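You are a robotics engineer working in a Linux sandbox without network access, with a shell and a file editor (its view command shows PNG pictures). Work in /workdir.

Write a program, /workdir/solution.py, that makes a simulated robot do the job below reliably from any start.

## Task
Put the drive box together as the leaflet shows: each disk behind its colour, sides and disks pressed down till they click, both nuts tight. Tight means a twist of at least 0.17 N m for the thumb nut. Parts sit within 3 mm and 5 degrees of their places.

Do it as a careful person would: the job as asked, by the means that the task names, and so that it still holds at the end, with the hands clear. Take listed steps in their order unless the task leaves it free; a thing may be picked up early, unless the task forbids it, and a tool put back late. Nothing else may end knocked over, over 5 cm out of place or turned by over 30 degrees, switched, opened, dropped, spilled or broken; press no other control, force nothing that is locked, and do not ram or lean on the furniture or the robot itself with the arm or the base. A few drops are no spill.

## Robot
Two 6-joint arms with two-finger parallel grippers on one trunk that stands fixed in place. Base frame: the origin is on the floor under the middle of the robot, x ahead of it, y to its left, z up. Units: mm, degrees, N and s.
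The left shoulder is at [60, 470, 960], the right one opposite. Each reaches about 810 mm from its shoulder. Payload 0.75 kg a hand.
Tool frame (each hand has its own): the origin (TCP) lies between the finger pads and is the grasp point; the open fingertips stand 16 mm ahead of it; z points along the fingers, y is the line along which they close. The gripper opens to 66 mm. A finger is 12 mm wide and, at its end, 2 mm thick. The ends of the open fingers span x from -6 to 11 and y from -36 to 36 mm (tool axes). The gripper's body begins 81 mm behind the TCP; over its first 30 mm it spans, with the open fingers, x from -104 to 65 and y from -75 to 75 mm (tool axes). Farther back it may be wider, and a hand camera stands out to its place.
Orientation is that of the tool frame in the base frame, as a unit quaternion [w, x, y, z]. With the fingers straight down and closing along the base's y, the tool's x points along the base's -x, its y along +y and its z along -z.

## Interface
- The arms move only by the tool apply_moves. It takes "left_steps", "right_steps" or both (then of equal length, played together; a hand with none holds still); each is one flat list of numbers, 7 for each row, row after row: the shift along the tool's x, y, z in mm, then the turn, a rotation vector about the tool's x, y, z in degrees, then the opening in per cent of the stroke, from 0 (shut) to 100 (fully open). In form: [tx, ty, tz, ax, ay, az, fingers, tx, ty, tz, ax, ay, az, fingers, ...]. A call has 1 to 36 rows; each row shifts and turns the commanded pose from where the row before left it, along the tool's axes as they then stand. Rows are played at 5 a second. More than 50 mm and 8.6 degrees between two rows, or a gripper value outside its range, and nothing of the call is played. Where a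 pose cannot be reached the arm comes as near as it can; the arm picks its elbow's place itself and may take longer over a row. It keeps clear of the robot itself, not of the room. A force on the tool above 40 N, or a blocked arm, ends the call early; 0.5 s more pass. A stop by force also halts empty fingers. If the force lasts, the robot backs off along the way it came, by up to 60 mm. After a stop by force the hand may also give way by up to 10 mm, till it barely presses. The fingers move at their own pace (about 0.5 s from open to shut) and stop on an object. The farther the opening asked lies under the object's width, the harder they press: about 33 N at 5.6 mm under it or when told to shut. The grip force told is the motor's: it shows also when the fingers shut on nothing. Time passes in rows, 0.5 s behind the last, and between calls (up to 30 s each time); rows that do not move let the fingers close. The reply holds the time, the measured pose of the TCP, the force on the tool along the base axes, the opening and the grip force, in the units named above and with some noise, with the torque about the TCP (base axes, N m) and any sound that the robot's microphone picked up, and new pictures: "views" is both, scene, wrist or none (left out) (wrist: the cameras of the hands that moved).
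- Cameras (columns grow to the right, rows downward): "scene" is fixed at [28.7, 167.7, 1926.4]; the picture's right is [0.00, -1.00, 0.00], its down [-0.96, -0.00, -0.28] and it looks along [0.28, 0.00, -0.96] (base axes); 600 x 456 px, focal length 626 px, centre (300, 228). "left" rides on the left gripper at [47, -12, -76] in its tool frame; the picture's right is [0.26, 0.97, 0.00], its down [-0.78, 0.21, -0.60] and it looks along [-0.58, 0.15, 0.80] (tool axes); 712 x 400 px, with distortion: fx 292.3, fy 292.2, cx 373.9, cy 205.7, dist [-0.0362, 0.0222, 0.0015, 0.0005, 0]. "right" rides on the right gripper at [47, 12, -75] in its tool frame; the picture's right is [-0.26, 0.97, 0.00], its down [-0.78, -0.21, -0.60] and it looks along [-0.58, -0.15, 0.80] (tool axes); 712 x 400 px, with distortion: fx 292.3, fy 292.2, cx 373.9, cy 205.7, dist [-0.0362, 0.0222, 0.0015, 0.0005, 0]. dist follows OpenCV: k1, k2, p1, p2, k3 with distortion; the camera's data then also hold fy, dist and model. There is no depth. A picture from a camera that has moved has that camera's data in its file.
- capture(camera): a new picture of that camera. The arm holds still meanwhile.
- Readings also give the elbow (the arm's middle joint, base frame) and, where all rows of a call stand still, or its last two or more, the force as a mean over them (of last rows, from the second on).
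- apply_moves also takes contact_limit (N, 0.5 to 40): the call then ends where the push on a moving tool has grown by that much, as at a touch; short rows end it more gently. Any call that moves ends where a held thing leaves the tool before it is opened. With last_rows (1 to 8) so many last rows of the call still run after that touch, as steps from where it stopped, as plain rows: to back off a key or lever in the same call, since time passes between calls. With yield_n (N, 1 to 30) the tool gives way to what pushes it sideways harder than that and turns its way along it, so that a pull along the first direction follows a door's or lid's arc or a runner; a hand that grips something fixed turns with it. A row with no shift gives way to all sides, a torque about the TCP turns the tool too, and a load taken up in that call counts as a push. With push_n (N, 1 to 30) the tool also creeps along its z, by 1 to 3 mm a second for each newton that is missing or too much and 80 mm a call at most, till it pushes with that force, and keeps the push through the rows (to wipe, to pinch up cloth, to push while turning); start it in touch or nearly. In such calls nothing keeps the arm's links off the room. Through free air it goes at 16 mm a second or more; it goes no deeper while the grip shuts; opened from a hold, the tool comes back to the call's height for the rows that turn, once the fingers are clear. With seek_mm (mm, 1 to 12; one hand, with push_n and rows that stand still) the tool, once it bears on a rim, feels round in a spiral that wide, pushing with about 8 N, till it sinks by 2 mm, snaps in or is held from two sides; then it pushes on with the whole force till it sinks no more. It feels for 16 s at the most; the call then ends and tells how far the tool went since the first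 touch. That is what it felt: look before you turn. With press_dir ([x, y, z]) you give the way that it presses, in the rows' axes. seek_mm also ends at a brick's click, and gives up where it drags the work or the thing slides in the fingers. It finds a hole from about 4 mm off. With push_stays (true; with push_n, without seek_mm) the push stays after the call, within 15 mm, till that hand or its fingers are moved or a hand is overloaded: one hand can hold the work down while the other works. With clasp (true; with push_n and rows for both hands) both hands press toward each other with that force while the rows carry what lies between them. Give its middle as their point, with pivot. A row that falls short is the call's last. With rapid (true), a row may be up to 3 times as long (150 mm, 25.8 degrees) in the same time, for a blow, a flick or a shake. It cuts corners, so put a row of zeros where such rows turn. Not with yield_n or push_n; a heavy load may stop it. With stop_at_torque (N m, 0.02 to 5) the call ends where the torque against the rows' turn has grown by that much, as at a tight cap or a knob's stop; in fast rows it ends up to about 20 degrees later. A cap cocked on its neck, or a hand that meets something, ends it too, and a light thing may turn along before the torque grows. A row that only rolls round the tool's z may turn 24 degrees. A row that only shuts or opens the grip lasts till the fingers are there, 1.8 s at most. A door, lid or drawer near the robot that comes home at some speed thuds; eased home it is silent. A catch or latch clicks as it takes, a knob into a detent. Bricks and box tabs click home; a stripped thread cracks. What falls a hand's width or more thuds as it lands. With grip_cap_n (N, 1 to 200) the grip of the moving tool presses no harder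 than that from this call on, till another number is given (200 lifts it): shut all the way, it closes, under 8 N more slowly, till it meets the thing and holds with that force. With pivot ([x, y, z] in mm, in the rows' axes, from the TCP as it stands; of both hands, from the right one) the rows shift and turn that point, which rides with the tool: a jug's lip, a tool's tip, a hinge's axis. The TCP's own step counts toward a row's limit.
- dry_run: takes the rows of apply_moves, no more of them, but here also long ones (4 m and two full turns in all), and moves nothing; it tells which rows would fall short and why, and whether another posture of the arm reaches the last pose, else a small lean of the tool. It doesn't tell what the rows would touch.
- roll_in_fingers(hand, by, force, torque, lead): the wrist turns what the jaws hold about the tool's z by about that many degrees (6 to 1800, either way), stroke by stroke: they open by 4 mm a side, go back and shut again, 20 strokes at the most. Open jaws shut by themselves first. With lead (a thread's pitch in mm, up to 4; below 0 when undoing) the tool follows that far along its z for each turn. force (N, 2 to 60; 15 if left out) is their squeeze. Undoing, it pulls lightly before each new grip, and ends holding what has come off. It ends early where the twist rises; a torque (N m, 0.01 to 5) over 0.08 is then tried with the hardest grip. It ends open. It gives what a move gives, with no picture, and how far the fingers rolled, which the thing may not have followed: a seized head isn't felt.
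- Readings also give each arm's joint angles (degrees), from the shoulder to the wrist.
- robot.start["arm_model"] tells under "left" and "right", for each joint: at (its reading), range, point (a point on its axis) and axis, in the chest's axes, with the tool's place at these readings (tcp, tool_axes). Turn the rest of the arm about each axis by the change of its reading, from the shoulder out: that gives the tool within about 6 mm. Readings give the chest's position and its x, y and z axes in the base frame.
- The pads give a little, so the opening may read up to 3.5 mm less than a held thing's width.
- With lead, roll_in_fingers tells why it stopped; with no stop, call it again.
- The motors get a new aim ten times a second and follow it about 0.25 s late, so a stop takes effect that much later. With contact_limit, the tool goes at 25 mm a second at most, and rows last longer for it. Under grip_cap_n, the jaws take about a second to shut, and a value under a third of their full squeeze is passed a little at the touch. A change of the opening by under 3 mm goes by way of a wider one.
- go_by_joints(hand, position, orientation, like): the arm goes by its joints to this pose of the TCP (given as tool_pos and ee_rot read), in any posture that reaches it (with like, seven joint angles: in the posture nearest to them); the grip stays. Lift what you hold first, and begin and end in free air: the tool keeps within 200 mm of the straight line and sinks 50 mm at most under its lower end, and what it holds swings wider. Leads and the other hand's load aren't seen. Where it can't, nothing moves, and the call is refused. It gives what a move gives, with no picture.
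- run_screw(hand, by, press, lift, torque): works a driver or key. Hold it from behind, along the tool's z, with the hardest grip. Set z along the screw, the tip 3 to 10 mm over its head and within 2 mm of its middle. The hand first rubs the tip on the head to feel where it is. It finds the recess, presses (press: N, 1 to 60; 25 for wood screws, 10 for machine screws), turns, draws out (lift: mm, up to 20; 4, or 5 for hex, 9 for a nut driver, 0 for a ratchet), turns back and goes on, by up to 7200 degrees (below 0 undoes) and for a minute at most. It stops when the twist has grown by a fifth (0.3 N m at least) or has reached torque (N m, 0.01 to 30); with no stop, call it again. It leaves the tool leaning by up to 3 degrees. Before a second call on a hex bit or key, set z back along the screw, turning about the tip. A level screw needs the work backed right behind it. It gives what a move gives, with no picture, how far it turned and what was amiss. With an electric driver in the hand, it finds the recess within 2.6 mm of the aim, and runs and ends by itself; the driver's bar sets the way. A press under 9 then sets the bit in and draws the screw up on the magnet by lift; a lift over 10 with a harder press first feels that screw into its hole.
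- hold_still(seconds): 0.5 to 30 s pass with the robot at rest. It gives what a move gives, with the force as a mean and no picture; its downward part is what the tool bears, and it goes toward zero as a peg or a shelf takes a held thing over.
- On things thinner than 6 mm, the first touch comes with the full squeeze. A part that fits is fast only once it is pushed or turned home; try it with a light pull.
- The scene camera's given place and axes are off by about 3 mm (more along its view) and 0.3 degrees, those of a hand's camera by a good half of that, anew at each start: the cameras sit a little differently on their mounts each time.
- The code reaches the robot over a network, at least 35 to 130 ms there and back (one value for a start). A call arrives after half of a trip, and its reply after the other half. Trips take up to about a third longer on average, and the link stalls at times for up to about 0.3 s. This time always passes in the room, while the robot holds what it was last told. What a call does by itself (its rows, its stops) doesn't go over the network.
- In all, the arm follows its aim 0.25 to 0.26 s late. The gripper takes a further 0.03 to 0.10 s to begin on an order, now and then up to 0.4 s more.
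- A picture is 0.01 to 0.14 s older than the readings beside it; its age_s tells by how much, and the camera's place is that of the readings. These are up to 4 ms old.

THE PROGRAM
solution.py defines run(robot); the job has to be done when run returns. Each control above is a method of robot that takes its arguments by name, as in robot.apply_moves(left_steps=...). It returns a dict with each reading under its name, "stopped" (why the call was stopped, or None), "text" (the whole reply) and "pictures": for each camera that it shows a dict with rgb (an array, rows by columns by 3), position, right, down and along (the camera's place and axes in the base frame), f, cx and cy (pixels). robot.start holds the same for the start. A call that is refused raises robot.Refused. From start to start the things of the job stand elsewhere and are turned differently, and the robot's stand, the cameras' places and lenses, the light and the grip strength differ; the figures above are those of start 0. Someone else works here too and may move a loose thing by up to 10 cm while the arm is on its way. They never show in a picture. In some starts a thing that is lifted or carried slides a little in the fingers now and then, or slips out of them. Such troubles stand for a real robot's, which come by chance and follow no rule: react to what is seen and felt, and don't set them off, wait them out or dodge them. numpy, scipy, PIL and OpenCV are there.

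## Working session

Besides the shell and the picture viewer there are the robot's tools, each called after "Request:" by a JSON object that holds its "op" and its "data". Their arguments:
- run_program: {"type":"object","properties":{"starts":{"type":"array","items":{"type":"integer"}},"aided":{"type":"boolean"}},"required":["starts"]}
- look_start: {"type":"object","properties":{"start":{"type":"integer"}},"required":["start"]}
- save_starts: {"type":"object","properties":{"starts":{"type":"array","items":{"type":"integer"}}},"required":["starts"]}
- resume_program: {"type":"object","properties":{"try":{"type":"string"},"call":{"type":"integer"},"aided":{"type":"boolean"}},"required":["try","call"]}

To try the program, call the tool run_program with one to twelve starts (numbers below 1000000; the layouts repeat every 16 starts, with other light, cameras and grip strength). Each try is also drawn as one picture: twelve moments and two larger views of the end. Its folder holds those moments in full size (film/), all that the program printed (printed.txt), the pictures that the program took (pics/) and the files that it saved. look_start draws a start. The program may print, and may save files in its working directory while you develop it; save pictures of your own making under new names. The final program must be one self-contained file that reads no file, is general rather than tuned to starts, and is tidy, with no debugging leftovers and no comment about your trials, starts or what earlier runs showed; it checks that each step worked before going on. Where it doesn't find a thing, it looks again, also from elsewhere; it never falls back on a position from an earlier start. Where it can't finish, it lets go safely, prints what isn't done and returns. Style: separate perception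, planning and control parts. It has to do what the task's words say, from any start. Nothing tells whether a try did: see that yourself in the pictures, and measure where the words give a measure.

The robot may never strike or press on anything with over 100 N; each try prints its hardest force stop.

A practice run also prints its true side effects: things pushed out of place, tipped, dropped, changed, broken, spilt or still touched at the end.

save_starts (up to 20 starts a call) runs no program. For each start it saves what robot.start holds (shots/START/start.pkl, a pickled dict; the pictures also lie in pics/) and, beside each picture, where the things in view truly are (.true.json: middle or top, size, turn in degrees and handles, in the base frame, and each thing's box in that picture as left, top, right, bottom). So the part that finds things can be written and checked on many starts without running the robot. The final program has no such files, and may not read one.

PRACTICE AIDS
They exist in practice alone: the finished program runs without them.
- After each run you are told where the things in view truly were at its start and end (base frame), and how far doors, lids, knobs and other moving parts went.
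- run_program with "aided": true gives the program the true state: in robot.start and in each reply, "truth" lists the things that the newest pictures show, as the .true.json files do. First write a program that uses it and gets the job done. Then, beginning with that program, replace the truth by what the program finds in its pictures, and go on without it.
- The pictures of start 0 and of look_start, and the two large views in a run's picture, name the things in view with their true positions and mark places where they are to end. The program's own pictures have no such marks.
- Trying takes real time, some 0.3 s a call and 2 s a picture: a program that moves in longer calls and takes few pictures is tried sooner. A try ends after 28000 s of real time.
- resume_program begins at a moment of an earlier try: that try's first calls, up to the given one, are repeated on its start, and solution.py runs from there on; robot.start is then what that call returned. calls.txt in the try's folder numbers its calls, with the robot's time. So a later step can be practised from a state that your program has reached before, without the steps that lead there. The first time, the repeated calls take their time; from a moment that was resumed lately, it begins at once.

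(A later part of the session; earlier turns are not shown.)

```bash
cd /workdir; cat src/e_plan.py
```

```text
# =====================================================================================================
# Planning: grips, viewpoints and free ways
# =====================================================================================================

JOINT_LIMITS = np.array([(-120, 120), (-70, 66), (26, 165), (-168, 168), (18, 121), (-168, 168)])
SIGHT_LINE = {'left': np.array([-0.36, 0.12, 0.925]), 'right': np.array([-0.36, -0.12, 0.925])}
PAD = np.array([3.4, 0, 10])
FINGERTIP, TIP_HALF_WIDTH = np.array([3.4, 0, 16]), 4.9
WIDE_GAP, NARROW_GAP, EMPTY = 14.0, 4.0, 0.4
LIFT, HOVER, LARGEST_DROP = 50.0, 14.0, 12
LEAST_HAND_GAP, GOOD_HAND_GAP, HANDOVER_COST = 9.0, 16.0, 75
FREE_SPOTS = [(-135, y, 0) for y in (-60, -100, -140, -180, 0, 100)] + [(0, 280, 0), (-50, 280, 0)]
STAND_OFF = shift(z=-50)
ASIDE = {'left': shift(-22, 0, -45) @ turn(y=20), 'right': shift(12, 0, -55)}  # before and after a handover
KEEP_OUT = Shape([  # the ground, the room behind and right of the board, where other things stand, and the wall
    *GROUND,
    Solid([(x, y, z) for y in (-600, 260) for x, z in ((150, 0), (285, 270), (450, 270), (450, 0))], 'table'),
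    Solid([(x, y, z) for y in (-700, -385) for x, z in ((95, 0), (135, 120), (450, 120), (450, 0))], 'table'),
    block((-250, 450), (515, 700), (0, 700), 'table')])


class Trouble(Exception):
    """A step did not work."""


def slack(joints):
    """Degrees by which the joints stay within their limits."""
    return min((joints - JOINT_LIMITS[:, 0]).min(), (JOINT_LIMITS[:, 1] - joints).min())


def looking(side, target, distance, yaw=0.0, pitch=0.0, roll=0.0):
    """Tool pose from which the hand's camera sees the target between the open fingers."""
    return aimed(target, yaw, pitch, roll) @ pose(-CAMERA_MOUNT[side][:3, 3] - distance * SIGHT_LINE[side])


def sweep(start, end):
    """A bound on how far any point of the hand moves between two joint poses."""
    return np.abs(end - start) @ (9, 9, 7, 3, 5, 2)


def raised(joints, mm):
    """The posture with the tool higher by so much; where that is out of reach, the tool also swings ahead."""
    tool, across = shift(z=mm) @ arm_chain(joints)[2], rot(z=joints[0])[:, 1]
    for swing in range(60):
        higher = arm_joints(pose(tool[:3, 3], rot(*-swing * across) @ tool[:3, :3]))
        if slack(higher) > 0 and np.abs(higher - joints).max() < 90:
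            return higher
    return joints


def ways_up(joints):
    by_shoulder = [np.clip(joints + np.array([0, -1, 0, 0, 0.7, 0]) * degrees, *JOINT_LIMITS.T) for degrees in (12, 25)]
    return [raised(joints, mm) for mm in (40, 80, 120, 170)] + by_shoulder


def parked(side):
    return arm_joints(aimed((250, 60 if side == 'left' else 0, 70)))


class Grip:
    """A way to hold a part. `tool` is the tool's pose in the part's frame as the fingers shut, `hold` its pose once
    the part hangs in them, `width` their opening as they meet the part and `room` how much wider they come."""
    lift, doubt = LIFT, spread((0.5, 0.3, 0.5), (1, 0.5, 0.7))

    def __init__(self, pad, width, yaw=0.0, pitch=0.0, cost=0.0, room=WIDE_GAP):
        self.tool = self.hold = aimed(pad, yaw, pitch) @ pose(-PAD)
        self.pad, self.width, self.room, self.pitch, self.cost = pad, width, room, pitch, cost + abs(pitch)

    def holds(self, opening):
        """Whether shut fingers with this opening have the part."""
        return max(self.width - 4.5, EMPTY) < opening < self.width + 2


class RimGrip(Grip):
    """A grip on an edge of a flat part. The fingers may meet it askew; they then turn it straight as it is lifted."""
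    lift, doubt = 90.0, spread((4, 0.7, 4), (4, 5, 3))

    def __init__(self, edge, thickness, pitch, skew, bite, cost):
        width = (thickness + bite * np.sin(np.radians(abs(skew)))) / np.cos(np.radians(skew))
        super().__init__(edge[:3, 3], width, cost=cost + abs(pitch) / 2 + 4 * abs(skew) - 25 * bite, room=bite - 3)
        inward, to_tool = edge @ aimed((0, 0, 0), 0, pitch), shift(z=bite) @ pose(-FINGERTIP)
        askew = shift(y=-np.sign(skew) * thickness / 2) @ turn(x=skew) @ shift(y=np.sign(skew) * width / 2)
        self.tool, self.hold = inward @ askew @ to_tool, inward @ to_tool

    def holds(self, opening):
        return EMPTY < opening < self.width + 5


def top_grips(part):
    """The grips from above by which a part can be taken and put in, the best first."""
    pitches = range(-10, 66, 5)
    _, half, top = part.shape.high
    if part.kind == 'backplane':
        grips = [Grip((-2, -6, 9.5 + pitch / 15), 8, 0, pitch) for pitch in (0, 10, 20)]
    elif part.kind == 'panel':
        grips = [Grip((part.top[0], y, top - 13), 7.2, -90, pitch, cost=y) for y in (15, 41) for pitch in pitches]
    elif part.kind == 'lid':
        grips = [Grip((0, 0, 11.5 + pitch / 15), 15, -90, pitch) for pitch in range(0, 31, 5)]
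    elif part.kind == 'nut':
        grips = [Grip((0, 0, 8.6 + pitch / 15 - pitch ** 2 / 1500), 2 * NUT_RADIUS, 0, pitch) for pitch in range(0, 41, 4)]
    elif part.name == 'controller':
        grips = [Grip((x, -4, top - 5), 10, 0, pitch, cost=x) for x in (-17, 17) for pitch in pitches]
    else:
        grips = [Grip((x, 0, top - 9), 2 * half, 0, pitch, cost=abs(x)) for x in (0, 12, -12, -24) for pitch in pitches]
    return sorted(grips, key=lambda grip: grip.cost)


def edge_grips(part):
    """Grips on the near edge of a disk or card, which leave its top free for the other hand."""
    _, half, top = part.shape.high
    return [Grip((x, 0, top - below), 2 * half, 0, pitch) for pitch in range(30, 96, 5)
            for x, below in ((-26, 28), (-24, 12), (-26, 45)) if part.slotted]


def rim_places(part, shares=(-0.8, -0.4, 0, 0.4, 0.8)):
    """Places all round the rim of a flat part, so far from the middle of each edge: a frame with z pointing outward
    and y across the part, the part's thickness there, the way to its far edge, and a cost."""
    plate = part.shape.solids[0].corners
    size = np.ptp(plate, axis=0)
    thin, *wide = np.eye(3)[np.argsort(size)]
    under_pad = np.array(list(itertools.product((-5, 0, 5), np.arange(-20, 20, 0.25), (-14, -5))))
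    for outward, across, share in itertools.product((*wide, *-np.array(wide)), (thin, -thin), shares):
        along = np.cross(across, outward)
        edge = pose(plate.min(0) + size / 2 * (1 + outward + share * along), np.c_[along, across, outward])
        inside = under_pad[part.shape.distances(apply(edge, under_pad)) < 0, 1]
        yield edge @ shift(y=(inside.min() + inside.max()) / 2), np.ptp(inside), abs(size @ outward), 30 * abs(share)


def odd_grips(side, part, skews=(0,), bites=(14,)):
    """Grips from all sides, for a part that has fallen. On a nut, the two hands' fingers stand crosswise."""
    if part.kind != 'nut':
        return [RimGrip(edge, thickness, *way, cost) for edge, thickness, _, cost in rim_places(part)
                for way in itertools.product((0, -40, 40), skews, bites)]
    return [Grip((0, 0, 6 if abs(pitch) > 125 else 10.3), 2 * NUT_RADIUS, yaw, pitch, -abs(pitch), room=8)
            for pitch in range(-165, 181, 15) for yaw in ((0, 180) if side == 'left' else (90, -90))]


class Shove:
    """A way for one fingertip to slide a part that lies flat, from a point just short of its edge towards a point
    on its far edge, and to tip it over where a step stops that edge."""
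    OPENING, SHORT, PRESS, LAST_ANGLE = 40.0, 5.0, 6.0, 108

    def __init__(self, near, far, pitch=32, roll=90):
        self.start = np.maximum(near, (-np.inf, -np.inf, ground_height(pose(near)) + 4))
        self.span = np.linalg.norm(far - near) - self.SHORT
        self.tip = FINGERTIP - (0, np.sign(roll) * self.OPENING / 2, 0)
        self.yaw = np.degrees(np.arctan2(*(far - near)[1::-1]))
        self.inward, self.attitude = rot(z=self.yaw)[:, 0], aimed((0, 0, 0), self.yaw, pitch, roll) @ pose(-self.tip)

    def sliding(self, mm):
        return pose(self.start + mm * self.inward) @ self.attitude

    def pivot(self, mm):
        """About where the far edge bears on the step, if that stops the fingertip after so far."""
        place = (self.start + (mm + self.span) * self.inward) * (1, 1, 0)
        return place + (0, 0, ground_height(pose(place - 15 * self.inward)) + 10)

    def tipping(self, pivot, angle, radius):
        return pose(pivot + rot(z=self.yaw) @ rot(y=angle) @ (-radius, 0, 0)) @ self.attitude


def over_seat(part, height):
    """The tool's pose when it holds a part so high over its seat."""
    return shift(z=height) @ part.seat @ inv(part.pose)


def hand_at(tool, width):
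    return [(HAND, tool)] + [(shape, tool @ place) for shape, place in fingers_at(width)]


def hand_gap(one, other, width=20):
    """The distance between two hands at these tool poses."""
    hands = hand_at(one, width), hand_at(other, width)
    clouds = [np.vstack([apply(place, shape.sparse) for shape, place in hand]) for hand in hands]
    return min(shape.distance(apply(inv(place), cloud))
               for hand, cloud in zip(hands, clouds[::-1]) for shape, place in hand)


def cheapest_first(options):
    """Sorts (cost, thing) pairs, and leaves out those of infinite cost."""
    return sorted((option for option in options if option[0] < np.inf), key=lambda option: option[0])


def beside(tool, options):
    """Those of the (cost, grip) options that leave room for another hand at this pose, the best first."""
    gaps = [min(hand_gap(tool, grip.tool, grip.width + WIDE_GAP), GOOD_HAND_GAP) for _, grip in options]
    return cheapest_first((cost - 20 * room, grip)
                          for room, (cost, grip) in zip(gaps, options) if room > LEAST_HAND_GAP)


def aside(side, tool, other):
    """Where a hand stands before and after a handover in which it and the other hand have these poses."""
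    return max((tool @ way for way in (ASIDE[side], STAND_OFF)),
               key=lambda away: min(hand_gap(between(tool, away, share), other, 38) for share in (0.15, 0.5)))


class Room:
    """What one arm has to keep clear of, as things stand."""

    def __init__(self, world, side, ignore=None, alone=False):
        self.calibration, self.side = world.calibration, side
        parts = [part for part in world.things(but=ignore) if part.kind != 'fixture']
        self.load = [(part.shape, part.pose) for part in parts if part.hand == side]
        self.bodies, self.points = [], np.vstack([apply(each.pose, each.shape.sparse) for each in (world.board, world.base)])
        self.add([(part.shape, world.place(part)) for part in parts if part.hand != side])
        self.add([(DECK, inv(world.calibration.board()))])
        self.add([] if alone else world.bodies(OTHER[side]))

    def add(self, bodies):
        self.bodies += bodies
        self.points = np.vstack([self.points] + [apply(place, shape.sparse) for shape, place in bodies])

    def clearance(self, joints, width):
        """The least distance of the arm and its load from anything, up to 60 mm."""
        moving = self.calibration.bodies(self.side, joints, width)
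        moving += [(shape, moving[1][1] @ place) for shape, place in self.load]
        corners = np.vstack([apply(place, shape.corners) for shape, place in moving])
        distances = [shape.distance(apply(inv(place), self.points)) for shape, place in moving]
        distances += [shape.distance(apply(inv(place), corners)) for shape, place in self.bodies]
        return min(*distances, KEEP_OUT.distance(corners))

    def free_leg(self, start, end, width, needed):
        """Whether the arm keeps the clearance that the function `needed` asks for between two joint poses."""
        length, share = max(sweep(start, end), 1), 0.0
        while share < 1:
            joints = start + share * (end - start)
            room = self.clearance(joints, width)
            if room < needed(joints):
                return False
            share += max(room - 4, 10) / length
        return True

    def route(self, start, goal, width):
        """Joint poses that lead to the goal without touching anything, where need be over the top; or None."""
        ends = [(arm_chain(joints)[2], self.clearance(joints, width)) for joints in (start, goal)]
        for margin in (18.0, 9.0):
            def needed(joints, margin=margin):
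                return min(margin, *(there - 2 + 0.15 * gap(tool, arm_chain(joints)[2])[0] for tool, there in ends))

            if self.free_leg(start, goal, width, needed):
                return [goal]
            ups, downs = ([end] + [top for top in ways_up(end) if self.free_leg(end, top, width, needed)]
                          for end in (start, goal))
            ways = [[up, down] for up in ups for down in downs] + [[ups[-1], parked(self.side), downs[-1]]]
            for way in sorted(ways, key=lambda way: sum(map(sweep, [start, *way], [*way, goal]))):
                if all(self.free_leg(*leg, width, needed) for leg in zip(way, way[1:])):
                    return [stop for stop in way if stop is not start and stop is not goal] + [goal]
        return None


class Planner:
    def __init__(self, world):
        self.world, self.calibration = world, world.calibration

    def reaches(self, side, *tools, leeway=0):
        return all(slack(self.calibration.joints(side, tool)) > -leeway for tool in tools)

    def bearing(self, side, point):
        """The direction from a shoulder to a point, as a yaw."""
        x, y, _ = np.asarray(point) - self.calibration.shoulder(side)[:3, 3]
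        return np.degrees(np.arctan2(y, x))

    def can_work(self, side, part, tool, width, heights, leeway=0):
        """Whether the hand reaches these heights over a pose, and clears all but the part at the first."""
        tools = [shift(z=height) @ tool for height in heights]
        if not self.reaches(side, *tools, leeway=leeway):
            return False
        room = Room(self.world, side, ignore=part, alone=True)
        return room.clearance(self.calibration.joints(side, tools[0]), width) > 2

    def nearer_hand(self, point):
        return min(SIDES, key=lambda side: np.linalg.norm(self.calibration.shoulder(side)[:3, 3] - point))

    def likenesses(self, side, part):
        """The poses in which a part would look just as it does, the handiest for this arm first."""
        place = part.pose[:3, 3]
        bearing = self.bearing(side, place)
        if part.kind == 'nut':
            x, y, z = part.pose[:3, 2]
            if abs(z) > 0.95:
                return [pose(place, rot(z=bearing + more) @ rot(y=180 * (z < 0)))
                        for more in (0, 25, -25, 50, -50, 90, -90)]
            lying = pose(place, rot(z=np.degrees(np.arctan2(y, x))) @ rot(y=tilt(part.pose)))
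            return [lying @ turn(z=quarter) for quarter in (0, 90, 180, 270)]
        if part.kind == 'lid':
            return sorted((part.pose, part.pose @ turn(z=180)), key=lambda each: abs(wrap(heading(each) - 90 - bearing)))
        return [part.pose]

    def taking(self, side, part, grip):
        """The pose of a part, or of its likeness, at which a hand can take it by this grip; None if it can't."""
        for place in self.likenesses(side, part):
            tool = place @ grip.tool
            if (apply(tool, HAND.corners)[:, 2].min() > NUT_HEIGHT + 4
                    and self.can_work(side, part, tool, grip.width + grip.room, (0, grip.lift))
                    and self.can_work(side, part, tool, grip.width, (0,))
                    and self.can_work(side, part, tool @ STAND_OFF, STROKE, (0,))):
                return place
        return None

    def can_take(self, side, part, grip):
        return self.taking(side, part, grip) is not None

    def drop(self, side, part, tool, width, leeway=0):
        """How far over its seat a hand with this pose on the part has to let go of it; infinite if it can't.
        `leeway` eases the margins, for a grip that has come out a little off the plan."""
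        hover = part.rim + HOVER - 2 * leeway
        for height in range(0, LARGEST_DROP + 2 * leeway + 1, 2):
            if self.can_work(side, part, part.seat @ tool, width + NARROW_GAP, (height, hover), leeway):
                return height
        return np.inf

    def placing_grips(self, side, part):
        """The grips by which this hand can put a part in, each with its cost, the best first."""
        costs = [(grip.cost + 5 * self.drop(side, part, grip.tool, grip.width), grip) for grip in top_grips(part)]
        return cheapest_first(costs)

    def passing_grips(self, part):
        """The grips from which the right hand can pass a part on to be put in, each with its cost."""
        if part.slotted:
            return cheapest_first((4 * abs(grip.pitch - 85) + grip.pad[2], grip) for grip in edge_grips(part))
        return self.leading_to(self.placing_grips('left', part), 'right', part)

    @staticmethod
    def leading_to(options, side, part):
        """The odd grips of this hand that leave room for the best of the other hand's options."""
        odd = [(1500 + grip.cost, grip) for grip in odd_grips(side, part)]
        return [option for _, best in options[:1] for option in beside(best.tool, odd)]

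    def taking_over(self, side, part):
        """Lists of (cost, grip) by which this hand may take a part over. The first leads straight to the part's seat;
        with the others, this hand only holds the part while the other one takes a better grip."""
        if side == 'left':
            yield self.placing_grips(side, part)
            yield [(1000 + grip.cost, grip) for grip in top_grips(part) if part.slotted and grip.pitch <= 0 < grip.pad[0]]
            yield self.leading_to(self.passing_grips(part), side, part)
        else:
            yield self.passing_grips(part)
            yield self.leading_to(self.placing_grips('left', part), side, part)
        yield [(2000 + grip.cost, grip) for grip in odd_grips(side, part)]

    def handover(self, part):
        """The grip by which the other hand is to take a held part over, and the part's pose for that."""
        for options in self.taking_over(OTHER[part.hand], part):
            for _, grip in beside(inv(part.pose), options)[:4]:
                place = self.meeting(part, grip)
                if place is not None:
                    return grip, place
        raise Trouble(f'the {part.name} cannot be handed over')

    def first_grip(self, part):
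        """The hand and the grip for taking a part up: one that can also put it in, or else hand it over well."""
        direct = cheapest_first((cost, (side, grip)) for side in SIDES for cost, grip in self.placing_grips(side, part)
                                if self.can_take(side, part, grip))
        if direct and direct[0][0] < HANDOVER_COST:
            return direct[0][1]
        options = sum(itertools.islice(self.taking_over('left', part), 2), [])
        indirect = cheapest_first((cost, ('right', grip)) for grip in edge_grips(part)
                                  if self.can_take('right', part, grip) for cost, _ in beside(grip.tool, options)[:1])
        return (indirect + direct)[0][1] if indirect + direct else None

    def moving_grip(self, part):
        """A hand and a grip by which a loose part that stands upright can be moved to a better place, or None."""
        for side, grip in itertools.product(SIDES, top_grips(part)):
            if not part.latches and not part.slotted and self.can_take(side, part, grip):
                return side, grip
        return None

    def odd_grip(self, part):
        """A hand and a grip for taking up a part that has fallen, from as high up and with as few handovers as may be;
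        or None."""
        rated = []
        for side in SIDES:
            following = next(self.taking_over(OTHER[side], part))[:12]
            for grip in top_grips(part) * (part.kind != 'nut') + odd_grips(side, part, range(-45, 46, 15), (14, 9, 6)):
                place = self.taking(side, part, grip)
                if place is not None:
                    handovers = 1 + (side == 'left') + 2 * (not beside(grip.hold, following))
                    rated.append((grip.cost - tilt(place @ grip.tool) + 40 * handovers, (side, grip)))
        return cheapest_first(rated)[0][1] if rated else None

    def shoving(self, part):
        """A hand, a shove and its length, to get a part that lies flat against a step or up on to the board's edge."""
        options, board = [], self.world.board
        for edge, thickness, span, _ in rim_places(part, [0]):
            near, far = apply(part.pose @ edge, [(0, 4 - thickness / 2, z) for z in (Shove.SHORT, -span)])
            ahead = np.outer(np.arange(120), Shove(near, far).inward)
            grounds = [ground_height(pose(middle)) for middle in (near + far) / 2 + ahead]
            ways = [*np.flatnonzero(board.shape.distances(apply(inv(board.pose), far + ahead)) < 0) + 30,
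                    *np.flatnonzero(np.diff(grounds) > 0) + 14]
            if not ways or (part.pose @ edge)[2, 1] < 0.8:
                continue
            for side, pitch, roll in itertools.product(SIDES, (32, 26, 40), (90, -90)):
                shove = Shove(near, far, pitch, roll)
                pivot = shove.pivot(min(ways) - 25)
                tools = [shove.sliding(0), *(shove.tipping(pivot, angle, span) for angle in range(30, 111, 20))]
                if all(self.can_work(side, part, tool, shove.OPENING, (0, 30)) for tool in tools):
                    options.append((min(ways), (side, shove, min(ways))))
        if not options:
            raise Trouble(f'the {part.name} lies so that no hand can take it')
        return cheapest_first(options)[0][1]

    def resting_place(self, part):
        """Where a hand can set its load down: in its rack, or on a free stretch of the board, upright if may be."""
        side, room = part.hand, Room(self.world, part.hand, alone=True)
        spots = [(spot, self.bearing(side, spot) + more) for more in (0, 30, -30, 60, -60) for spot in FREE_SPOTS]
        places = [pose(spot, rot(z=yaw + 180 - heading(inv(part.pose)))) for spot, yaw in spots]
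        places += [grounded(part.shape, aimed(spot, yaw) @ part.pose) for spot, yaw in spots]
        rack, width = self.world.rack(part), self.world.width[side]
        for place in [rack] * (rack is not None) + places:
            tool = place @ inv(part.pose)
            low, high = (self.calibration.joints(side, shift(z=height) @ tool) for height in (10, LIFT))
            if (self.can_work(side, part, tool, width, (2, LIFT)) and (place is rack or room.clearance(low, STROKE) > 8)
                    and room.route(self.world.joints[side], high, width)):
                return place
        raise Trouble(f'there is no place to set the {part.name} down')

    def pressing(self, part):
        """A hand, and its pose when its shut fingertips rest on top of a seated part."""
        top = apply(part.seat, part.top)
        side = self.nearer_hand(top)
        for pitch in range(0, 45, 5):
            tool = aimed(top, 0, pitch) @ pose(-FINGERTIP)
            if self.reaches(side, tool, shift(z=40) @ tool):
                return side, shift(z=TIP_HALF_WIDTH * np.sin(np.radians(pitch))) @ tool
        raise Trouble(f'the top of the {part.name} is out of reach')

    def turning(self, nut):
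        """The hand and the grip for turning a nut on its stud, and the yaws at which a stroke begins and ends."""
        side = self.nearer_hand(nut.seat[:3, 3])
        middle = self.bearing(side, nut.seat[:3, 3])

        def stroke(grip):
            def easy(yaw):
                tool = pose(nut.seat[:3, 3], rot(z=yaw)) @ shift(z=nut.rim / 2) @ grip.tool
                return slack(self.calibration.joints(side, tool)) > 6

            return [[middle, *itertools.takewhile(easy, middle + sense * np.arange(0, 141, 5))][-1] for sense in (1, -1)]

        grips = [Grip((-2.6 * (pitch == 0), 0, 10.5), 2 * NUT_RADIUS, 0, pitch) for pitch in range(0, 41, 4)]
        grip = max(grips, key=lambda grip: np.ptp(stroke(grip)) - 1.5 * grip.pitch)
        return side, grip, *stroke(grip)

    def meeting(self, part, grip):
        """A pose of a held part at which the other hand can take it by this grip, or None."""
        holds = {part.hand: inv(part.pose), OTHER[part.hand]: grip.tool}
        tools = [(side, tool) for side, hold in holds.items() for tool in (hold, aside(side, hold, holds[OTHER[side]]))]
        rooms = {side: Room(self.world, side, alone=True) for side in SIDES}

        def ease(place):
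            return min(slack(self.calibration.joints(side, place @ tool)) for side, tool in tools)

        def clear(place):
            return all(rooms[side].clearance(self.calibration.joints(side, place @ tool), STROKE) > 20
                       for side, tool in tools)

        facing = Rotation.align_vectors([(0, 1, 0)], [holds['right'][:3, 2] - holds['left'][:3, 2]])[0].as_matrix()
        between_hands = pose(-(apply(holds['left'], PAD) + apply(holds['right'], PAD)) / 2)
        upright = [turn(z=yaw) @ turn(y=lean) @ shift(z=-part.shape.high[2]) for yaw in (55, 70, 85) for lean in (0, 15, 30)]
        anyhow = [turn(z=yaw) @ turn(y=roll) @ pose(axes=facing) @ between_hands
                  for yaw in (-20, 0, 20) for roll in range(0, 360, 20)]
        to_board = inv(self.calibration.board())
        for attitudes, height in itertools.product((upright, anyhow), (270, 300, 340)):
            places = [to_board @ shift(x, y, USUAL_BOARD_HEIGHT + height) @ attitude
                      for x in (300, 340) for y in (-20, 30) for attitude in attitudes]
            for place in sorted(places, key=ease, reverse=True)[:6]:
                if ease(place) > 3 and clear(place):
                    return place
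        return None

    def viewpoints(self, side, target, distance, yaw, pitch, avoid=()):
        """Joint poses from which a hand's camera sees the target, nearest to the wished view first."""
        room = Room(self.world, side)
        room.add(list(avoid))
        changes = itertools.product((0, 40, 80, 140, 220, 320), (0, -15, 15, -30, 30, -50, 50), (0, -12, 12, 24, 40))
        for more, swing, nod in sorted(changes, key=lambda c: c[0] / 3 + abs(c[1]) + abs(c[2])):
            joints = self.calibration.joints(side, looking(side, target, distance + more, yaw + swing, pitch + nod))
            if slack(joints) > 0 and room.clearance(joints, STROKE) > 25:
                yield joints


CALIBRATION_VIEWS = {  # target, distance, yaw and pitch
    'right': (((0, -200, 40), 320, 10, 15), ((0, -150, 30), 260, 70, 5), ((0, -60, 30), 280, 80, 40),
              ((-20, -220, 40), 220, 10, 35)),
    'left': (((0, 60, 20), 340, 0, 0), ((0, 40, 20), 270, -80, 15), ((0, 130, 30), 280, 40, 0),
             ((0, -100, 30), 280, -45, 30))}
```

```bash
cd /workdir; cat src/f_arm.py src/h_job.py; sed -n 1,200p src/g_skills.py
```

```text
# =====================================================================================================
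# Control, part 1: moving a soft arm exactly
# =====================================================================================================

class Link:
    """Passes calls to the robot and its readings to the world, and counts the latches that are heard to take."""

    def __init__(self, robot, world):
        self.robot, self.world, self.clicks = robot, world, 0
        self.reply = robot.start
        world.take_readings(robot.start)

    def call(self, name, **arguments):
        self.reply = getattr(self.robot, name)(**arguments)
        self.world.take_readings(self.reply)
        heard = str(self.reply.get('heard'))
        self.clicks += heard.count('snap') - heard.count('pop')
        return self.reply

    def picture(self, camera):
        return self.call('capture', camera=camera)['pictures'][camera]


class Arm:
    """One arm. Its joints come to rest off their aim, by sag and friction; the aims allow for that."""
    SAG = np.array([0, 0.16, 0.14, 0.55, 0.2, 0])
    FRICTION = np.array([0.11, 0.1, 0.22, 0.08, 0.14, 0.08])
    LOAD_FRICTION = np.array([0, 0.095, 0.03, 0.1, 0, 0])
    LEARNING = np.array([0.03, 0.12, 0.09, 0.05, 0.05, 0.03])
    STIFFNESS = np.array([2.0, 4.6, 4.0, 1.0, 1.0, 0.2])
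    ROW_MM, ROW_DEGREES, CALL_ROWS = 48.0, 8.4, 36

    def __init__(self, link, side):
        self.link, self.world, self.side = link, link.world, side
        self.sense = np.ones(6, int)
        self.more_sag, self.more_friction = np.zeros(6), np.zeros(6)
        self.opening = STROKE
        self.aim = self.joints - self.lag(self.joints, 0)

    @property
    def joints(self):
        return self.world.joints[self.side]

    @property
    def tool(self):
        return self.world.tool(self.side)

    @property
    def width(self):
        return self.world.width[self.side]

    def joints_at(self, tool):
        return self.world.calibration.joints(self.side, tool)

    def lag(self, joints, sense):
        """How far the joints rest from their aim after moving up (sense 1), down (-1) or not at all (0)."""
        torques = gravity_torques(joints)
        friction = self.FRICTION + self.LOAD_FRICTION * np.abs(torques) + self.more_friction
        return self.SAG * torques + self.more_sag - sense * friction

    def give(self, joints):
        """How far the aim has to lie beyond the joints for each newton that the fingertips push down with."""
        return -np.degrees(arm_levers(joints, FINGERTIP)[2]) / 1000 / self.STIFFNESS

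    def learn(self):
        """Improves the model of the lag; to be called at rest after a move through free air."""
        surprise = (self.joints - self.aim - self.lag(self.joints, self.sense)).clip(-0.6, 0.6) * np.abs(self.sense)
        self.more_sag += self.LEARNING * surprise
        self.more_friction -= self.LEARNING * surprise * self.sense

    def anchor(self):
        """Tells the arm its aim outright. Rows only tell it by how much to move, so that errors add up."""
        tool = pose(SHOULDER[self.side]) @ arm_chain(self.aim)[2]
        with contextlib.suppress(self.link.robot.Refused):
            self.link.call('go_by_joints', hand=self.side, position=tool[:3, 3].tolist(),
                           orientation=np.roll(Rotation.from_matrix(tool[:3, :3]).as_quat(), 1).tolist(),
                           like=np.insert(self.aim * JOINT_SIGNS[self.side], 2, 0).tolist())

    def _steps(self, start, end):
        step = to_step(inv(arm_chain(start)[2]) @ arm_chain(end)[2])
        if np.linalg.norm(step[:3]) < self.ROW_MM and np.linalg.norm(step[3:]) < self.ROW_DEGREES:
            return [step]
        return self._steps(start, (start + end) / 2) + self._steps((start + end) / 2, end)

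    def play(self, aims, rest=0, **options):
        """Sends joint aims as rows, and then so many rows of rest."""
        steps = [step for start, end in zip([self.aim, *aims], aims) for step in self._steps(start, end)]
        rows = [[*step, 100 * self.opening / STROKE] for step in steps + [np.zeros(6)] * rest]
        for first in range(0, len(rows), self.CALL_ROWS):
            options[self.side + '_steps'] = np.ravel(rows[first:first + self.CALL_ROWS]).tolist()
            reply = self.link.call('apply_moves', **options)
            if reply['stopped'] or 'out of reach' in reply['text']:
                self.aim = self.joints - self.lag(self.joints, 0)
                raise Trouble(f'the {self.side} arm was stopped: {reply["stopped"] or "out of reach"}')
        if len(aims):
            self.aim = aims[-1]

    def follow(self, path, rest=0, slop=0.08, push=0.0, **options):
        """Takes the joints through the readings in `path`, one a row, pushing down with so many newtons.
        Friction is made up for only in the joints that move by more than `slop` degrees."""
        aims, last_seen, self.sense = [], self.joints, np.zeros(6)
        for joints in path:
            moved = np.abs(joints - last_seen) > slop
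            self.sense = np.where(moved, np.sign(joints - last_seen), self.sense)
            last_seen = np.where(moved, joints, last_seen)
            aims.append(joints - self.lag(joints, self.sense) + push * self.give(joints))
        self.play(aims, rest, **options)

    def swing(self, goal, rest=0):
        """Goes to these joint readings, evenly in all joints."""
        mm, degrees = gap(arm_chain(self.joints)[2], arm_chain(goal)[2])
        rows = int(max(mm / 28, degrees / 5.5, np.abs(goal - self.joints).max() / 7)) + 2
        self.follow(self.joints + np.outer(eased(rows), goal - self.joints), rest)

    def glide(self, goal, speed=60.0, rest=2):
        """Takes the tool to a pose along a straight line."""
        start = self.tool
        mm, degrees = gap(start, goal)
        rows = int(5 * max(mm, 3 * degrees) / speed) + 1
        self.follow([self.joints_at(between(start, goal, share)) for share in eased(rows)], rest)

    def miss(self, goal, point):
        """Shift and turn, along the board's axes, that take a point of the tool to where it is at the goal."""
        tool = self.tool
        return np.r_[apply(goal, point) - apply(tool, point), rotvec(goal @ inv(tool))]

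    def settle(self, goal, tolerance, point=PAD, tries=5):
        """Nudges the joints till the point is within the tolerance (three in mm, three in degrees) of its goal."""
        for _ in range(tries):
            miss = self.miss(goal, point) / tolerance
            if np.abs(miss).max() < 1:
                break
            axes = self.world.calibration.shoulder(self.side)[:3, :3]
            levers = np.kron(np.eye(2), axes) @ arm_levers(self.joints, point) / np.array(tolerance)[:, None]
            for used in ([0, 4], [0, 3, 4, 5], [0, 1, 3, 4, 5], [0, 1, 2, 3, 4, 5]):
                nudge = np.zeros(6)
                nudge[used] = np.linalg.lstsq(levers[:, used], miss, rcond=None)[0]
                if np.abs(miss - levers @ nudge).max() < 0.7:
                    break
            self.sense = np.sign(nudge) * (np.abs(levers * nudge).max(0) > 0.4)
            self.play([self.joints + nudge - self.lag(self.joints, self.sense)], rest=2)
            self.learn()

    def push(self, tool, newtons):
        """Presses straight down on something that the tool touches at this pose."""
        joints = self.joints_at(tool)
        self.sense = np.array([0, 1, 0, 0, 0, 0])
        aim = joints - self.lag(joints, self.sense) + newtons * self.give(joints)
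        self.play([self.aim + share * (aim - self.aim) for share in (0.4, 0.7, 1)], rest=2)

    def open(self, mm):
        self.opening = float(np.clip(mm, 0, STROKE))
        self.play([], rest=2)

    def shut_on(self, part, grip):
        """Shuts the fingers, and checks by their opening that they have the part."""
        self.open(0)
        if not grip.holds(self.width):
            self.open(grip.width + WIDE_GAP)
            raise Trouble(f'the fingers missed the {part.name}')

    def twist(self):
        """The torque (N m) about the vertical that the last joint bears against a clockwise turn."""
        axis = arm_chain(self.joints)[2][:3, 2]
        return float(np.dot(self.link.reply[self.side + '_moment'], axis) / axis[2])


def eased(rows):
    """Shares of a way, one a row, that begin and end gently."""
    speeds = np.minimum(np.minimum(np.arange(1, rows + 1), np.arange(rows, 0, -1)), 3.0)
    return np.cumsum(speeds) / speeds.sum()


# =====================================================================================================
# The job
# =====================================================================================================

TRIES = 8


def install_with_retries(fitter, part):
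    for attempt in range(TRIES):
        try:
            if attempt:
                fitter.get_clear()
                if not part.hand:
                    part.fallen = part.fallen or attempt >= TRIES // 2
                    fitter.find(part)
            fitter.install(part)
            return
        except Trouble as trouble:
            print(f'{part.name}, try {attempt + 1}: {trouble}')
    raise Trouble(f'the {part.name} could not be put in')


def assemble(fitter, done):
    world = fitter.world
    fitter.get_ready()
    fitter.read_colours(world.read_disks, (80, np.mean(DISK_RACKS), DISK_HEIGHT), ((0, 10), (30, 25), (-20, 0)))
    front = world.of_kind('panel')[1]
    while len(done) < len(world.parts):
        part = world.parts[len(done)]
        install_with_retries(fitter, part)
        done.append(part)
        if part is front:
            fitter.read_colours(world.read_swatches, apply(front.seat, (0, np.mean(BAYS), SWATCH_Z)),
                                ((25, 45), (0, 55), (45, 30)))


def stand_down(fitter):
    """Sets down what is still held, and takes both hands away from the work."""
    for part in fitter.world.parts:
        if part.hand:
            fitter.set_down(part)
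    fitter.park()


def run(robot):
    fitter, done = Fitter(robot), []
    steps = [stand_down]
    try:
        assemble(fitter, done)
        print('The drive box is put together.')
    except (Trouble, robot.Refused) as trouble:
        print(f'Stopped: {trouble}.')
        print('Not done:', ', '.join(part.name for part in fitter.world.parts if part not in done))
        steps.insert(0, Fitter.get_clear)
    for step in steps:
        try:
            step(fitter)
        except (Trouble, robot.Refused) as trouble:
            print(f'While taking the hands away: {trouble}.')


# =====================================================================================================
# Control, part 2: getting about and looking
# =====================================================================================================

LOOKOUTS = [(0, 330, 0), (-120, 330, 0), (100, 400, 0), (-130, 120, 0), (100, 0, 0), (-130, -40, 0), (0, -250, 0),
            (-130, -330, 0), (-130, -200, 0)]


class Scout:
    """Moves both arms through free air, and looks with their cameras."""

    def __init__(self, robot):
        self.world = World()
        self.planner = Planner(self.world)
        self.link = Link(robot, self.world)
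        self.arms = {side: Arm(self.link, side) for side in SIDES}

    def travel(self, arm, joints):
        """Takes an arm to these joint readings by a free way. The other arm makes way if it is idle."""
        other, width = self.arms[OTHER[arm.side]], max(arm.width, arm.opening)
        room, empty = Room(self.world, arm.side), Room(self.world, arm.side, alone=True)
        way = room.route(arm.joints, joints, width)
        crowded = not way or room.clearance(joints, width) < min(18, empty.clearance(joints, width))
        if crowded and not self.world.load(other.side) and not self.is_parked(other):
            self.take_way(other, Room(self.world, other.side).route(other.joints, parked(other.side), STROKE))
            way = Room(self.world, arm.side).route(arm.joints, joints, width)
        self.take_way(arm, way)

    def take_way(self, arm, way):
        if not way:
            raise Trouble(f'there is no free way for the {arm.side} arm')
        for stop in way:
            arm.swing(stop, rest=2 * (stop is way[-1]))
        if hand_gap(arm.tool, self.world.tool(OTHER[arm.side])) > 55:
            arm.anchor()
        arm.learn()

    @staticmethod
    def is_parked(arm):
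        return np.abs(arm.joints - parked(arm.side)).max() < 5

    def park(self, *arms):
        for arm in arms or self.arms.values():
            if not self.is_parked(arm):
                self.travel(arm, parked(arm.side))

    def look(self, arm):
        return self.world.see(arm.side, self.link.picture(arm.side))

    def take_viewpoint(self, arm, *wish, avoid=()):
        """Brings a hand's camera near to a wished view. Tells whether it could."""
        arm.opening = STROKE
        for joints in itertools.islice(self.planner.viewpoints(arm.side, *wish, avoid), 4):
            if Room(self.world, arm.side).route(arm.joints, joints, STROKE):
                self.travel(arm, joints)
                return True
        return False

    def sights(self, target, distance, angles=((0, 0),), side=None):
        """Looks at a point with a free hand, the nearer one if none is named, from each angle (swing and pitch)."""
        side = side or self.planner.nearer_hand(target)
        arm = self.arms[OTHER[side] if self.world.load(side) else side]
        self.park(self.arms[OTHER[arm.side]])
        for swing, pitch in angles:
            if self.take_viewpoint(arm, target, distance, self.planner.bearing(arm.side, target) + swing, pitch):
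                yield self.look(arm)

    def get_ready(self):
        """Finds the board, and calibrates both arms by it."""
        found = self.world.find_board(self.link.picture('scene'))
        for arm in self.arms.values():
            arm.anchor()
        for waist in (0, 30, -20):
            for arm in self.arms.values():
                arm.swing(parked(arm.side) + (waist, 0, 0, 0, 0, 0), rest=2)
            if found or self.world.find_board(self.link.picture('scene')):
                break
        else:
            raise Trouble('the job board is not to be seen')
        for side, wishes in CALIBRATION_VIEWS.items():
            self.park(self.arms[OTHER[side]])
            scores = []
            for wish in wishes:
                if self.take_viewpoint(self.arms[side], *wish):
                    picture = self.link.picture(side)
                    self.world.see_fingers(side, picture)
                    scores.append(self.world.see(side, picture).score)
            if np.count_nonzero(scores) < 2:
                raise Trouble(f'the {side} hand does not see the job board')

    def find_box(self):
        """Finds the box anew, since it may have been pushed along the board."""
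        outside = [part for part in self.world.things(but=self.world.base) if not part.hand and not part.in_box]
        before = self.world.calibration.board()
        for part in outside:
            part.landmark = False
        self.world.calibration.doubt_board(6)
        sights = list(self.sights((0, 0, 60), 280, ((0, 25), (35, 10))))
        for part in outside:
            part.put(inv(self.world.calibration.board()) @ before @ part.pose, spread((1, 1, 0.1), (0.03, 0.03, 0.3)))
        for sight in sights:
            self.world.measure(self.world.board, sight)
        self.world.board.landmark = not self.world.of_kind('lid')[0].in_box

    def read_colours(self, read, target, angles):
        if not any(read(sight) for sight in self.sights(target, 220, angles)):
            raise Trouble('the colours cannot be told apart')

    def find(self, part):
        """Finds a part that no hand holds."""
        last = part.seat if part.last_seen is None else part.last_seen
        for place in (self.world.rack(part), part.seat) if part.last_seen is not None else ():
            if place is not None and np.hypot(*(place - last)[:2, 3]) < 60 and self.find_at(part, place):
                return
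        part.put(None, part.doubt)
        fallen = any(each.fallen for each in self.world.of_kind(part.kind))
        lies_flat = part.kind in ('backplane', 'lid', 'nut') and not fallen
        if not (lies_flat and self.find_loose(part) or self.find_fallen(part, last)):
            part.pose, part.last_seen = None, last
            raise Trouble(f'the {part.name} is nowhere to be seen')

    def find_at(self, part, place):
        part.put(place, spread((0.5, 0.5, 3), 1) if part.kind == 'nut' else spread((1.5, 1.5, 3), 3))
        return any(self.world.measure(part, sight) > 0.6
                   for sight in self.sights(apply(place, part.top), 200, ((0, 20), (30, 35))))

    def find_loose(self, part):
        """Looks from close by where the scene camera seems to show a part, and then all over the place."""
        twins = [other for other in self.world.of_kind(part.kind) if other is not part and not other.in_box]
        for twin in twins:
            twin.put(None, twin.doubt)
        self.park()
        guesses = self.world.guesses(part, self.world.overview(self.link.picture('scene')))
        targets = [place[:3, 3] for likeness, place in guesses[:4] if likeness > 1.0]
        for target in targets + LOOKOUTS[::1 if part.kind == 'lid' else -1]:
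            for sight in self.sights(target, 260 if part.kind == 'lid' else 180):
                if self.world.spot(part, sight):
                    for twin in twins:
                        self.world.spot(twin, sight)
                    return True
        return False

    def side_sights(self, arm):
        """Looks from a little beside where a hand's camera stands, along each of the picture's axes."""
        middle, room = arm.tool, Room(self.world, arm.side)
        for step in (shift(x=35), shift(y=35)):
            for joints in (arm.joints_at(middle @ step), arm.joints_at(middle @ inv(step))):
                if slack(joints) > 0 and room.clearance(joints, STROKE) > 20:
                    arm.swing(joints, rest=3)
                    yield self.look(arm)
                    break

    def find_fallen(self, part, last):
        """Looks for a part that may lie anyhow: under the place where it last was, and then farther and farther off."""
        under = apply(last, part.shape.middle) * (1, 1, 0)
        for target in [under, *sorted(LOOKOUTS, key=lambda lookout: np.linalg.norm(lookout - under))[:4]]:
            near, groups = self.planner.nearer_hand(target), []
            for side, angles in ((near, ((0, 5), (50, 35), (-45, 35))), (OTHER[near], ((0, 35),))):
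                sights = self.sights(np.add(target, (0, 0, 20)), 230 if part.kind == 'nut' else 310, angles, side)
                groups += [[sight, *self.side_sights(self.arms[side])] for sight in sights]
            for nut, (sight, *_) in itertools.product(self.world.of_kind('nut'), groups):
                if part.slotted and nut.pose is None:
                    self.world.spot(nut, sight)
            if groups and self.world.locate(part, groups, target, last):
                return True
        return False


# =====================================================================================================
# Control, part 3: handling the parts
# =====================================================================================================

SEARCH = [(0, 0), (0, 0), (0.5, 0.3), (-0.5, -0.3), (0, 0), (0.3, -0.6), (-0.3, 0.6), (0, 0),
          (1, 0), (-1, 0), (0, 1), (0, -1)]
ENTRY_STEPS = {  # how far under its rim a part is sent, and how far it has to get
    'backplane': [(5, 2.5)], 'panel': [(8, 4)], 'disk': [(8, 4), (17, 11)], 'card': [(8, 4), (17, 11)],
    'lid': [(13, 10)], 'nut': [(5, 1), (8, 3)]}
PUSHES = (5, 10, 16, 22, 27)
GRASP_TOLERANCE = (1, 1, 1.5, 1, 1, 1)
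SEATED, MOST_HANDOVERS = 2.0, 4
SNUG, TIGHT, FIRM = 0.1, 0.23, 0.28  # twists as read, in N m; the last joint's friction adds about 0.04
MOST_TURNS, NUT_PUSH = 12, 6.0


class Spanner:
    """A hand that works round a nut on its stud, and leans on it lightly so that the box stays put."""

    def __init__(self, arm, nut, grip, first, last):
        self.arm, self.nut, self.grip = arm, nut, grip
        self.first, self.last, self.yaw = first, last, (first + last) / 2
        self.snug, self.borne = False, 0.0

    def tool(self, yaw, lift=0.0):
        """The tool's pose at this yaw. Along a stroke it draws the box back to where that stood."""
        place = self.nut.pose[:3, 3]
        back = np.clip(1.3 * (self.nut.seat[:2, 3] - place[:2]), -7, 7) * (self.first - yaw) / (self.first - self.last)
        return pose(place + (*back, lift), rot(z=yaw)) @ self.grip.tool
```

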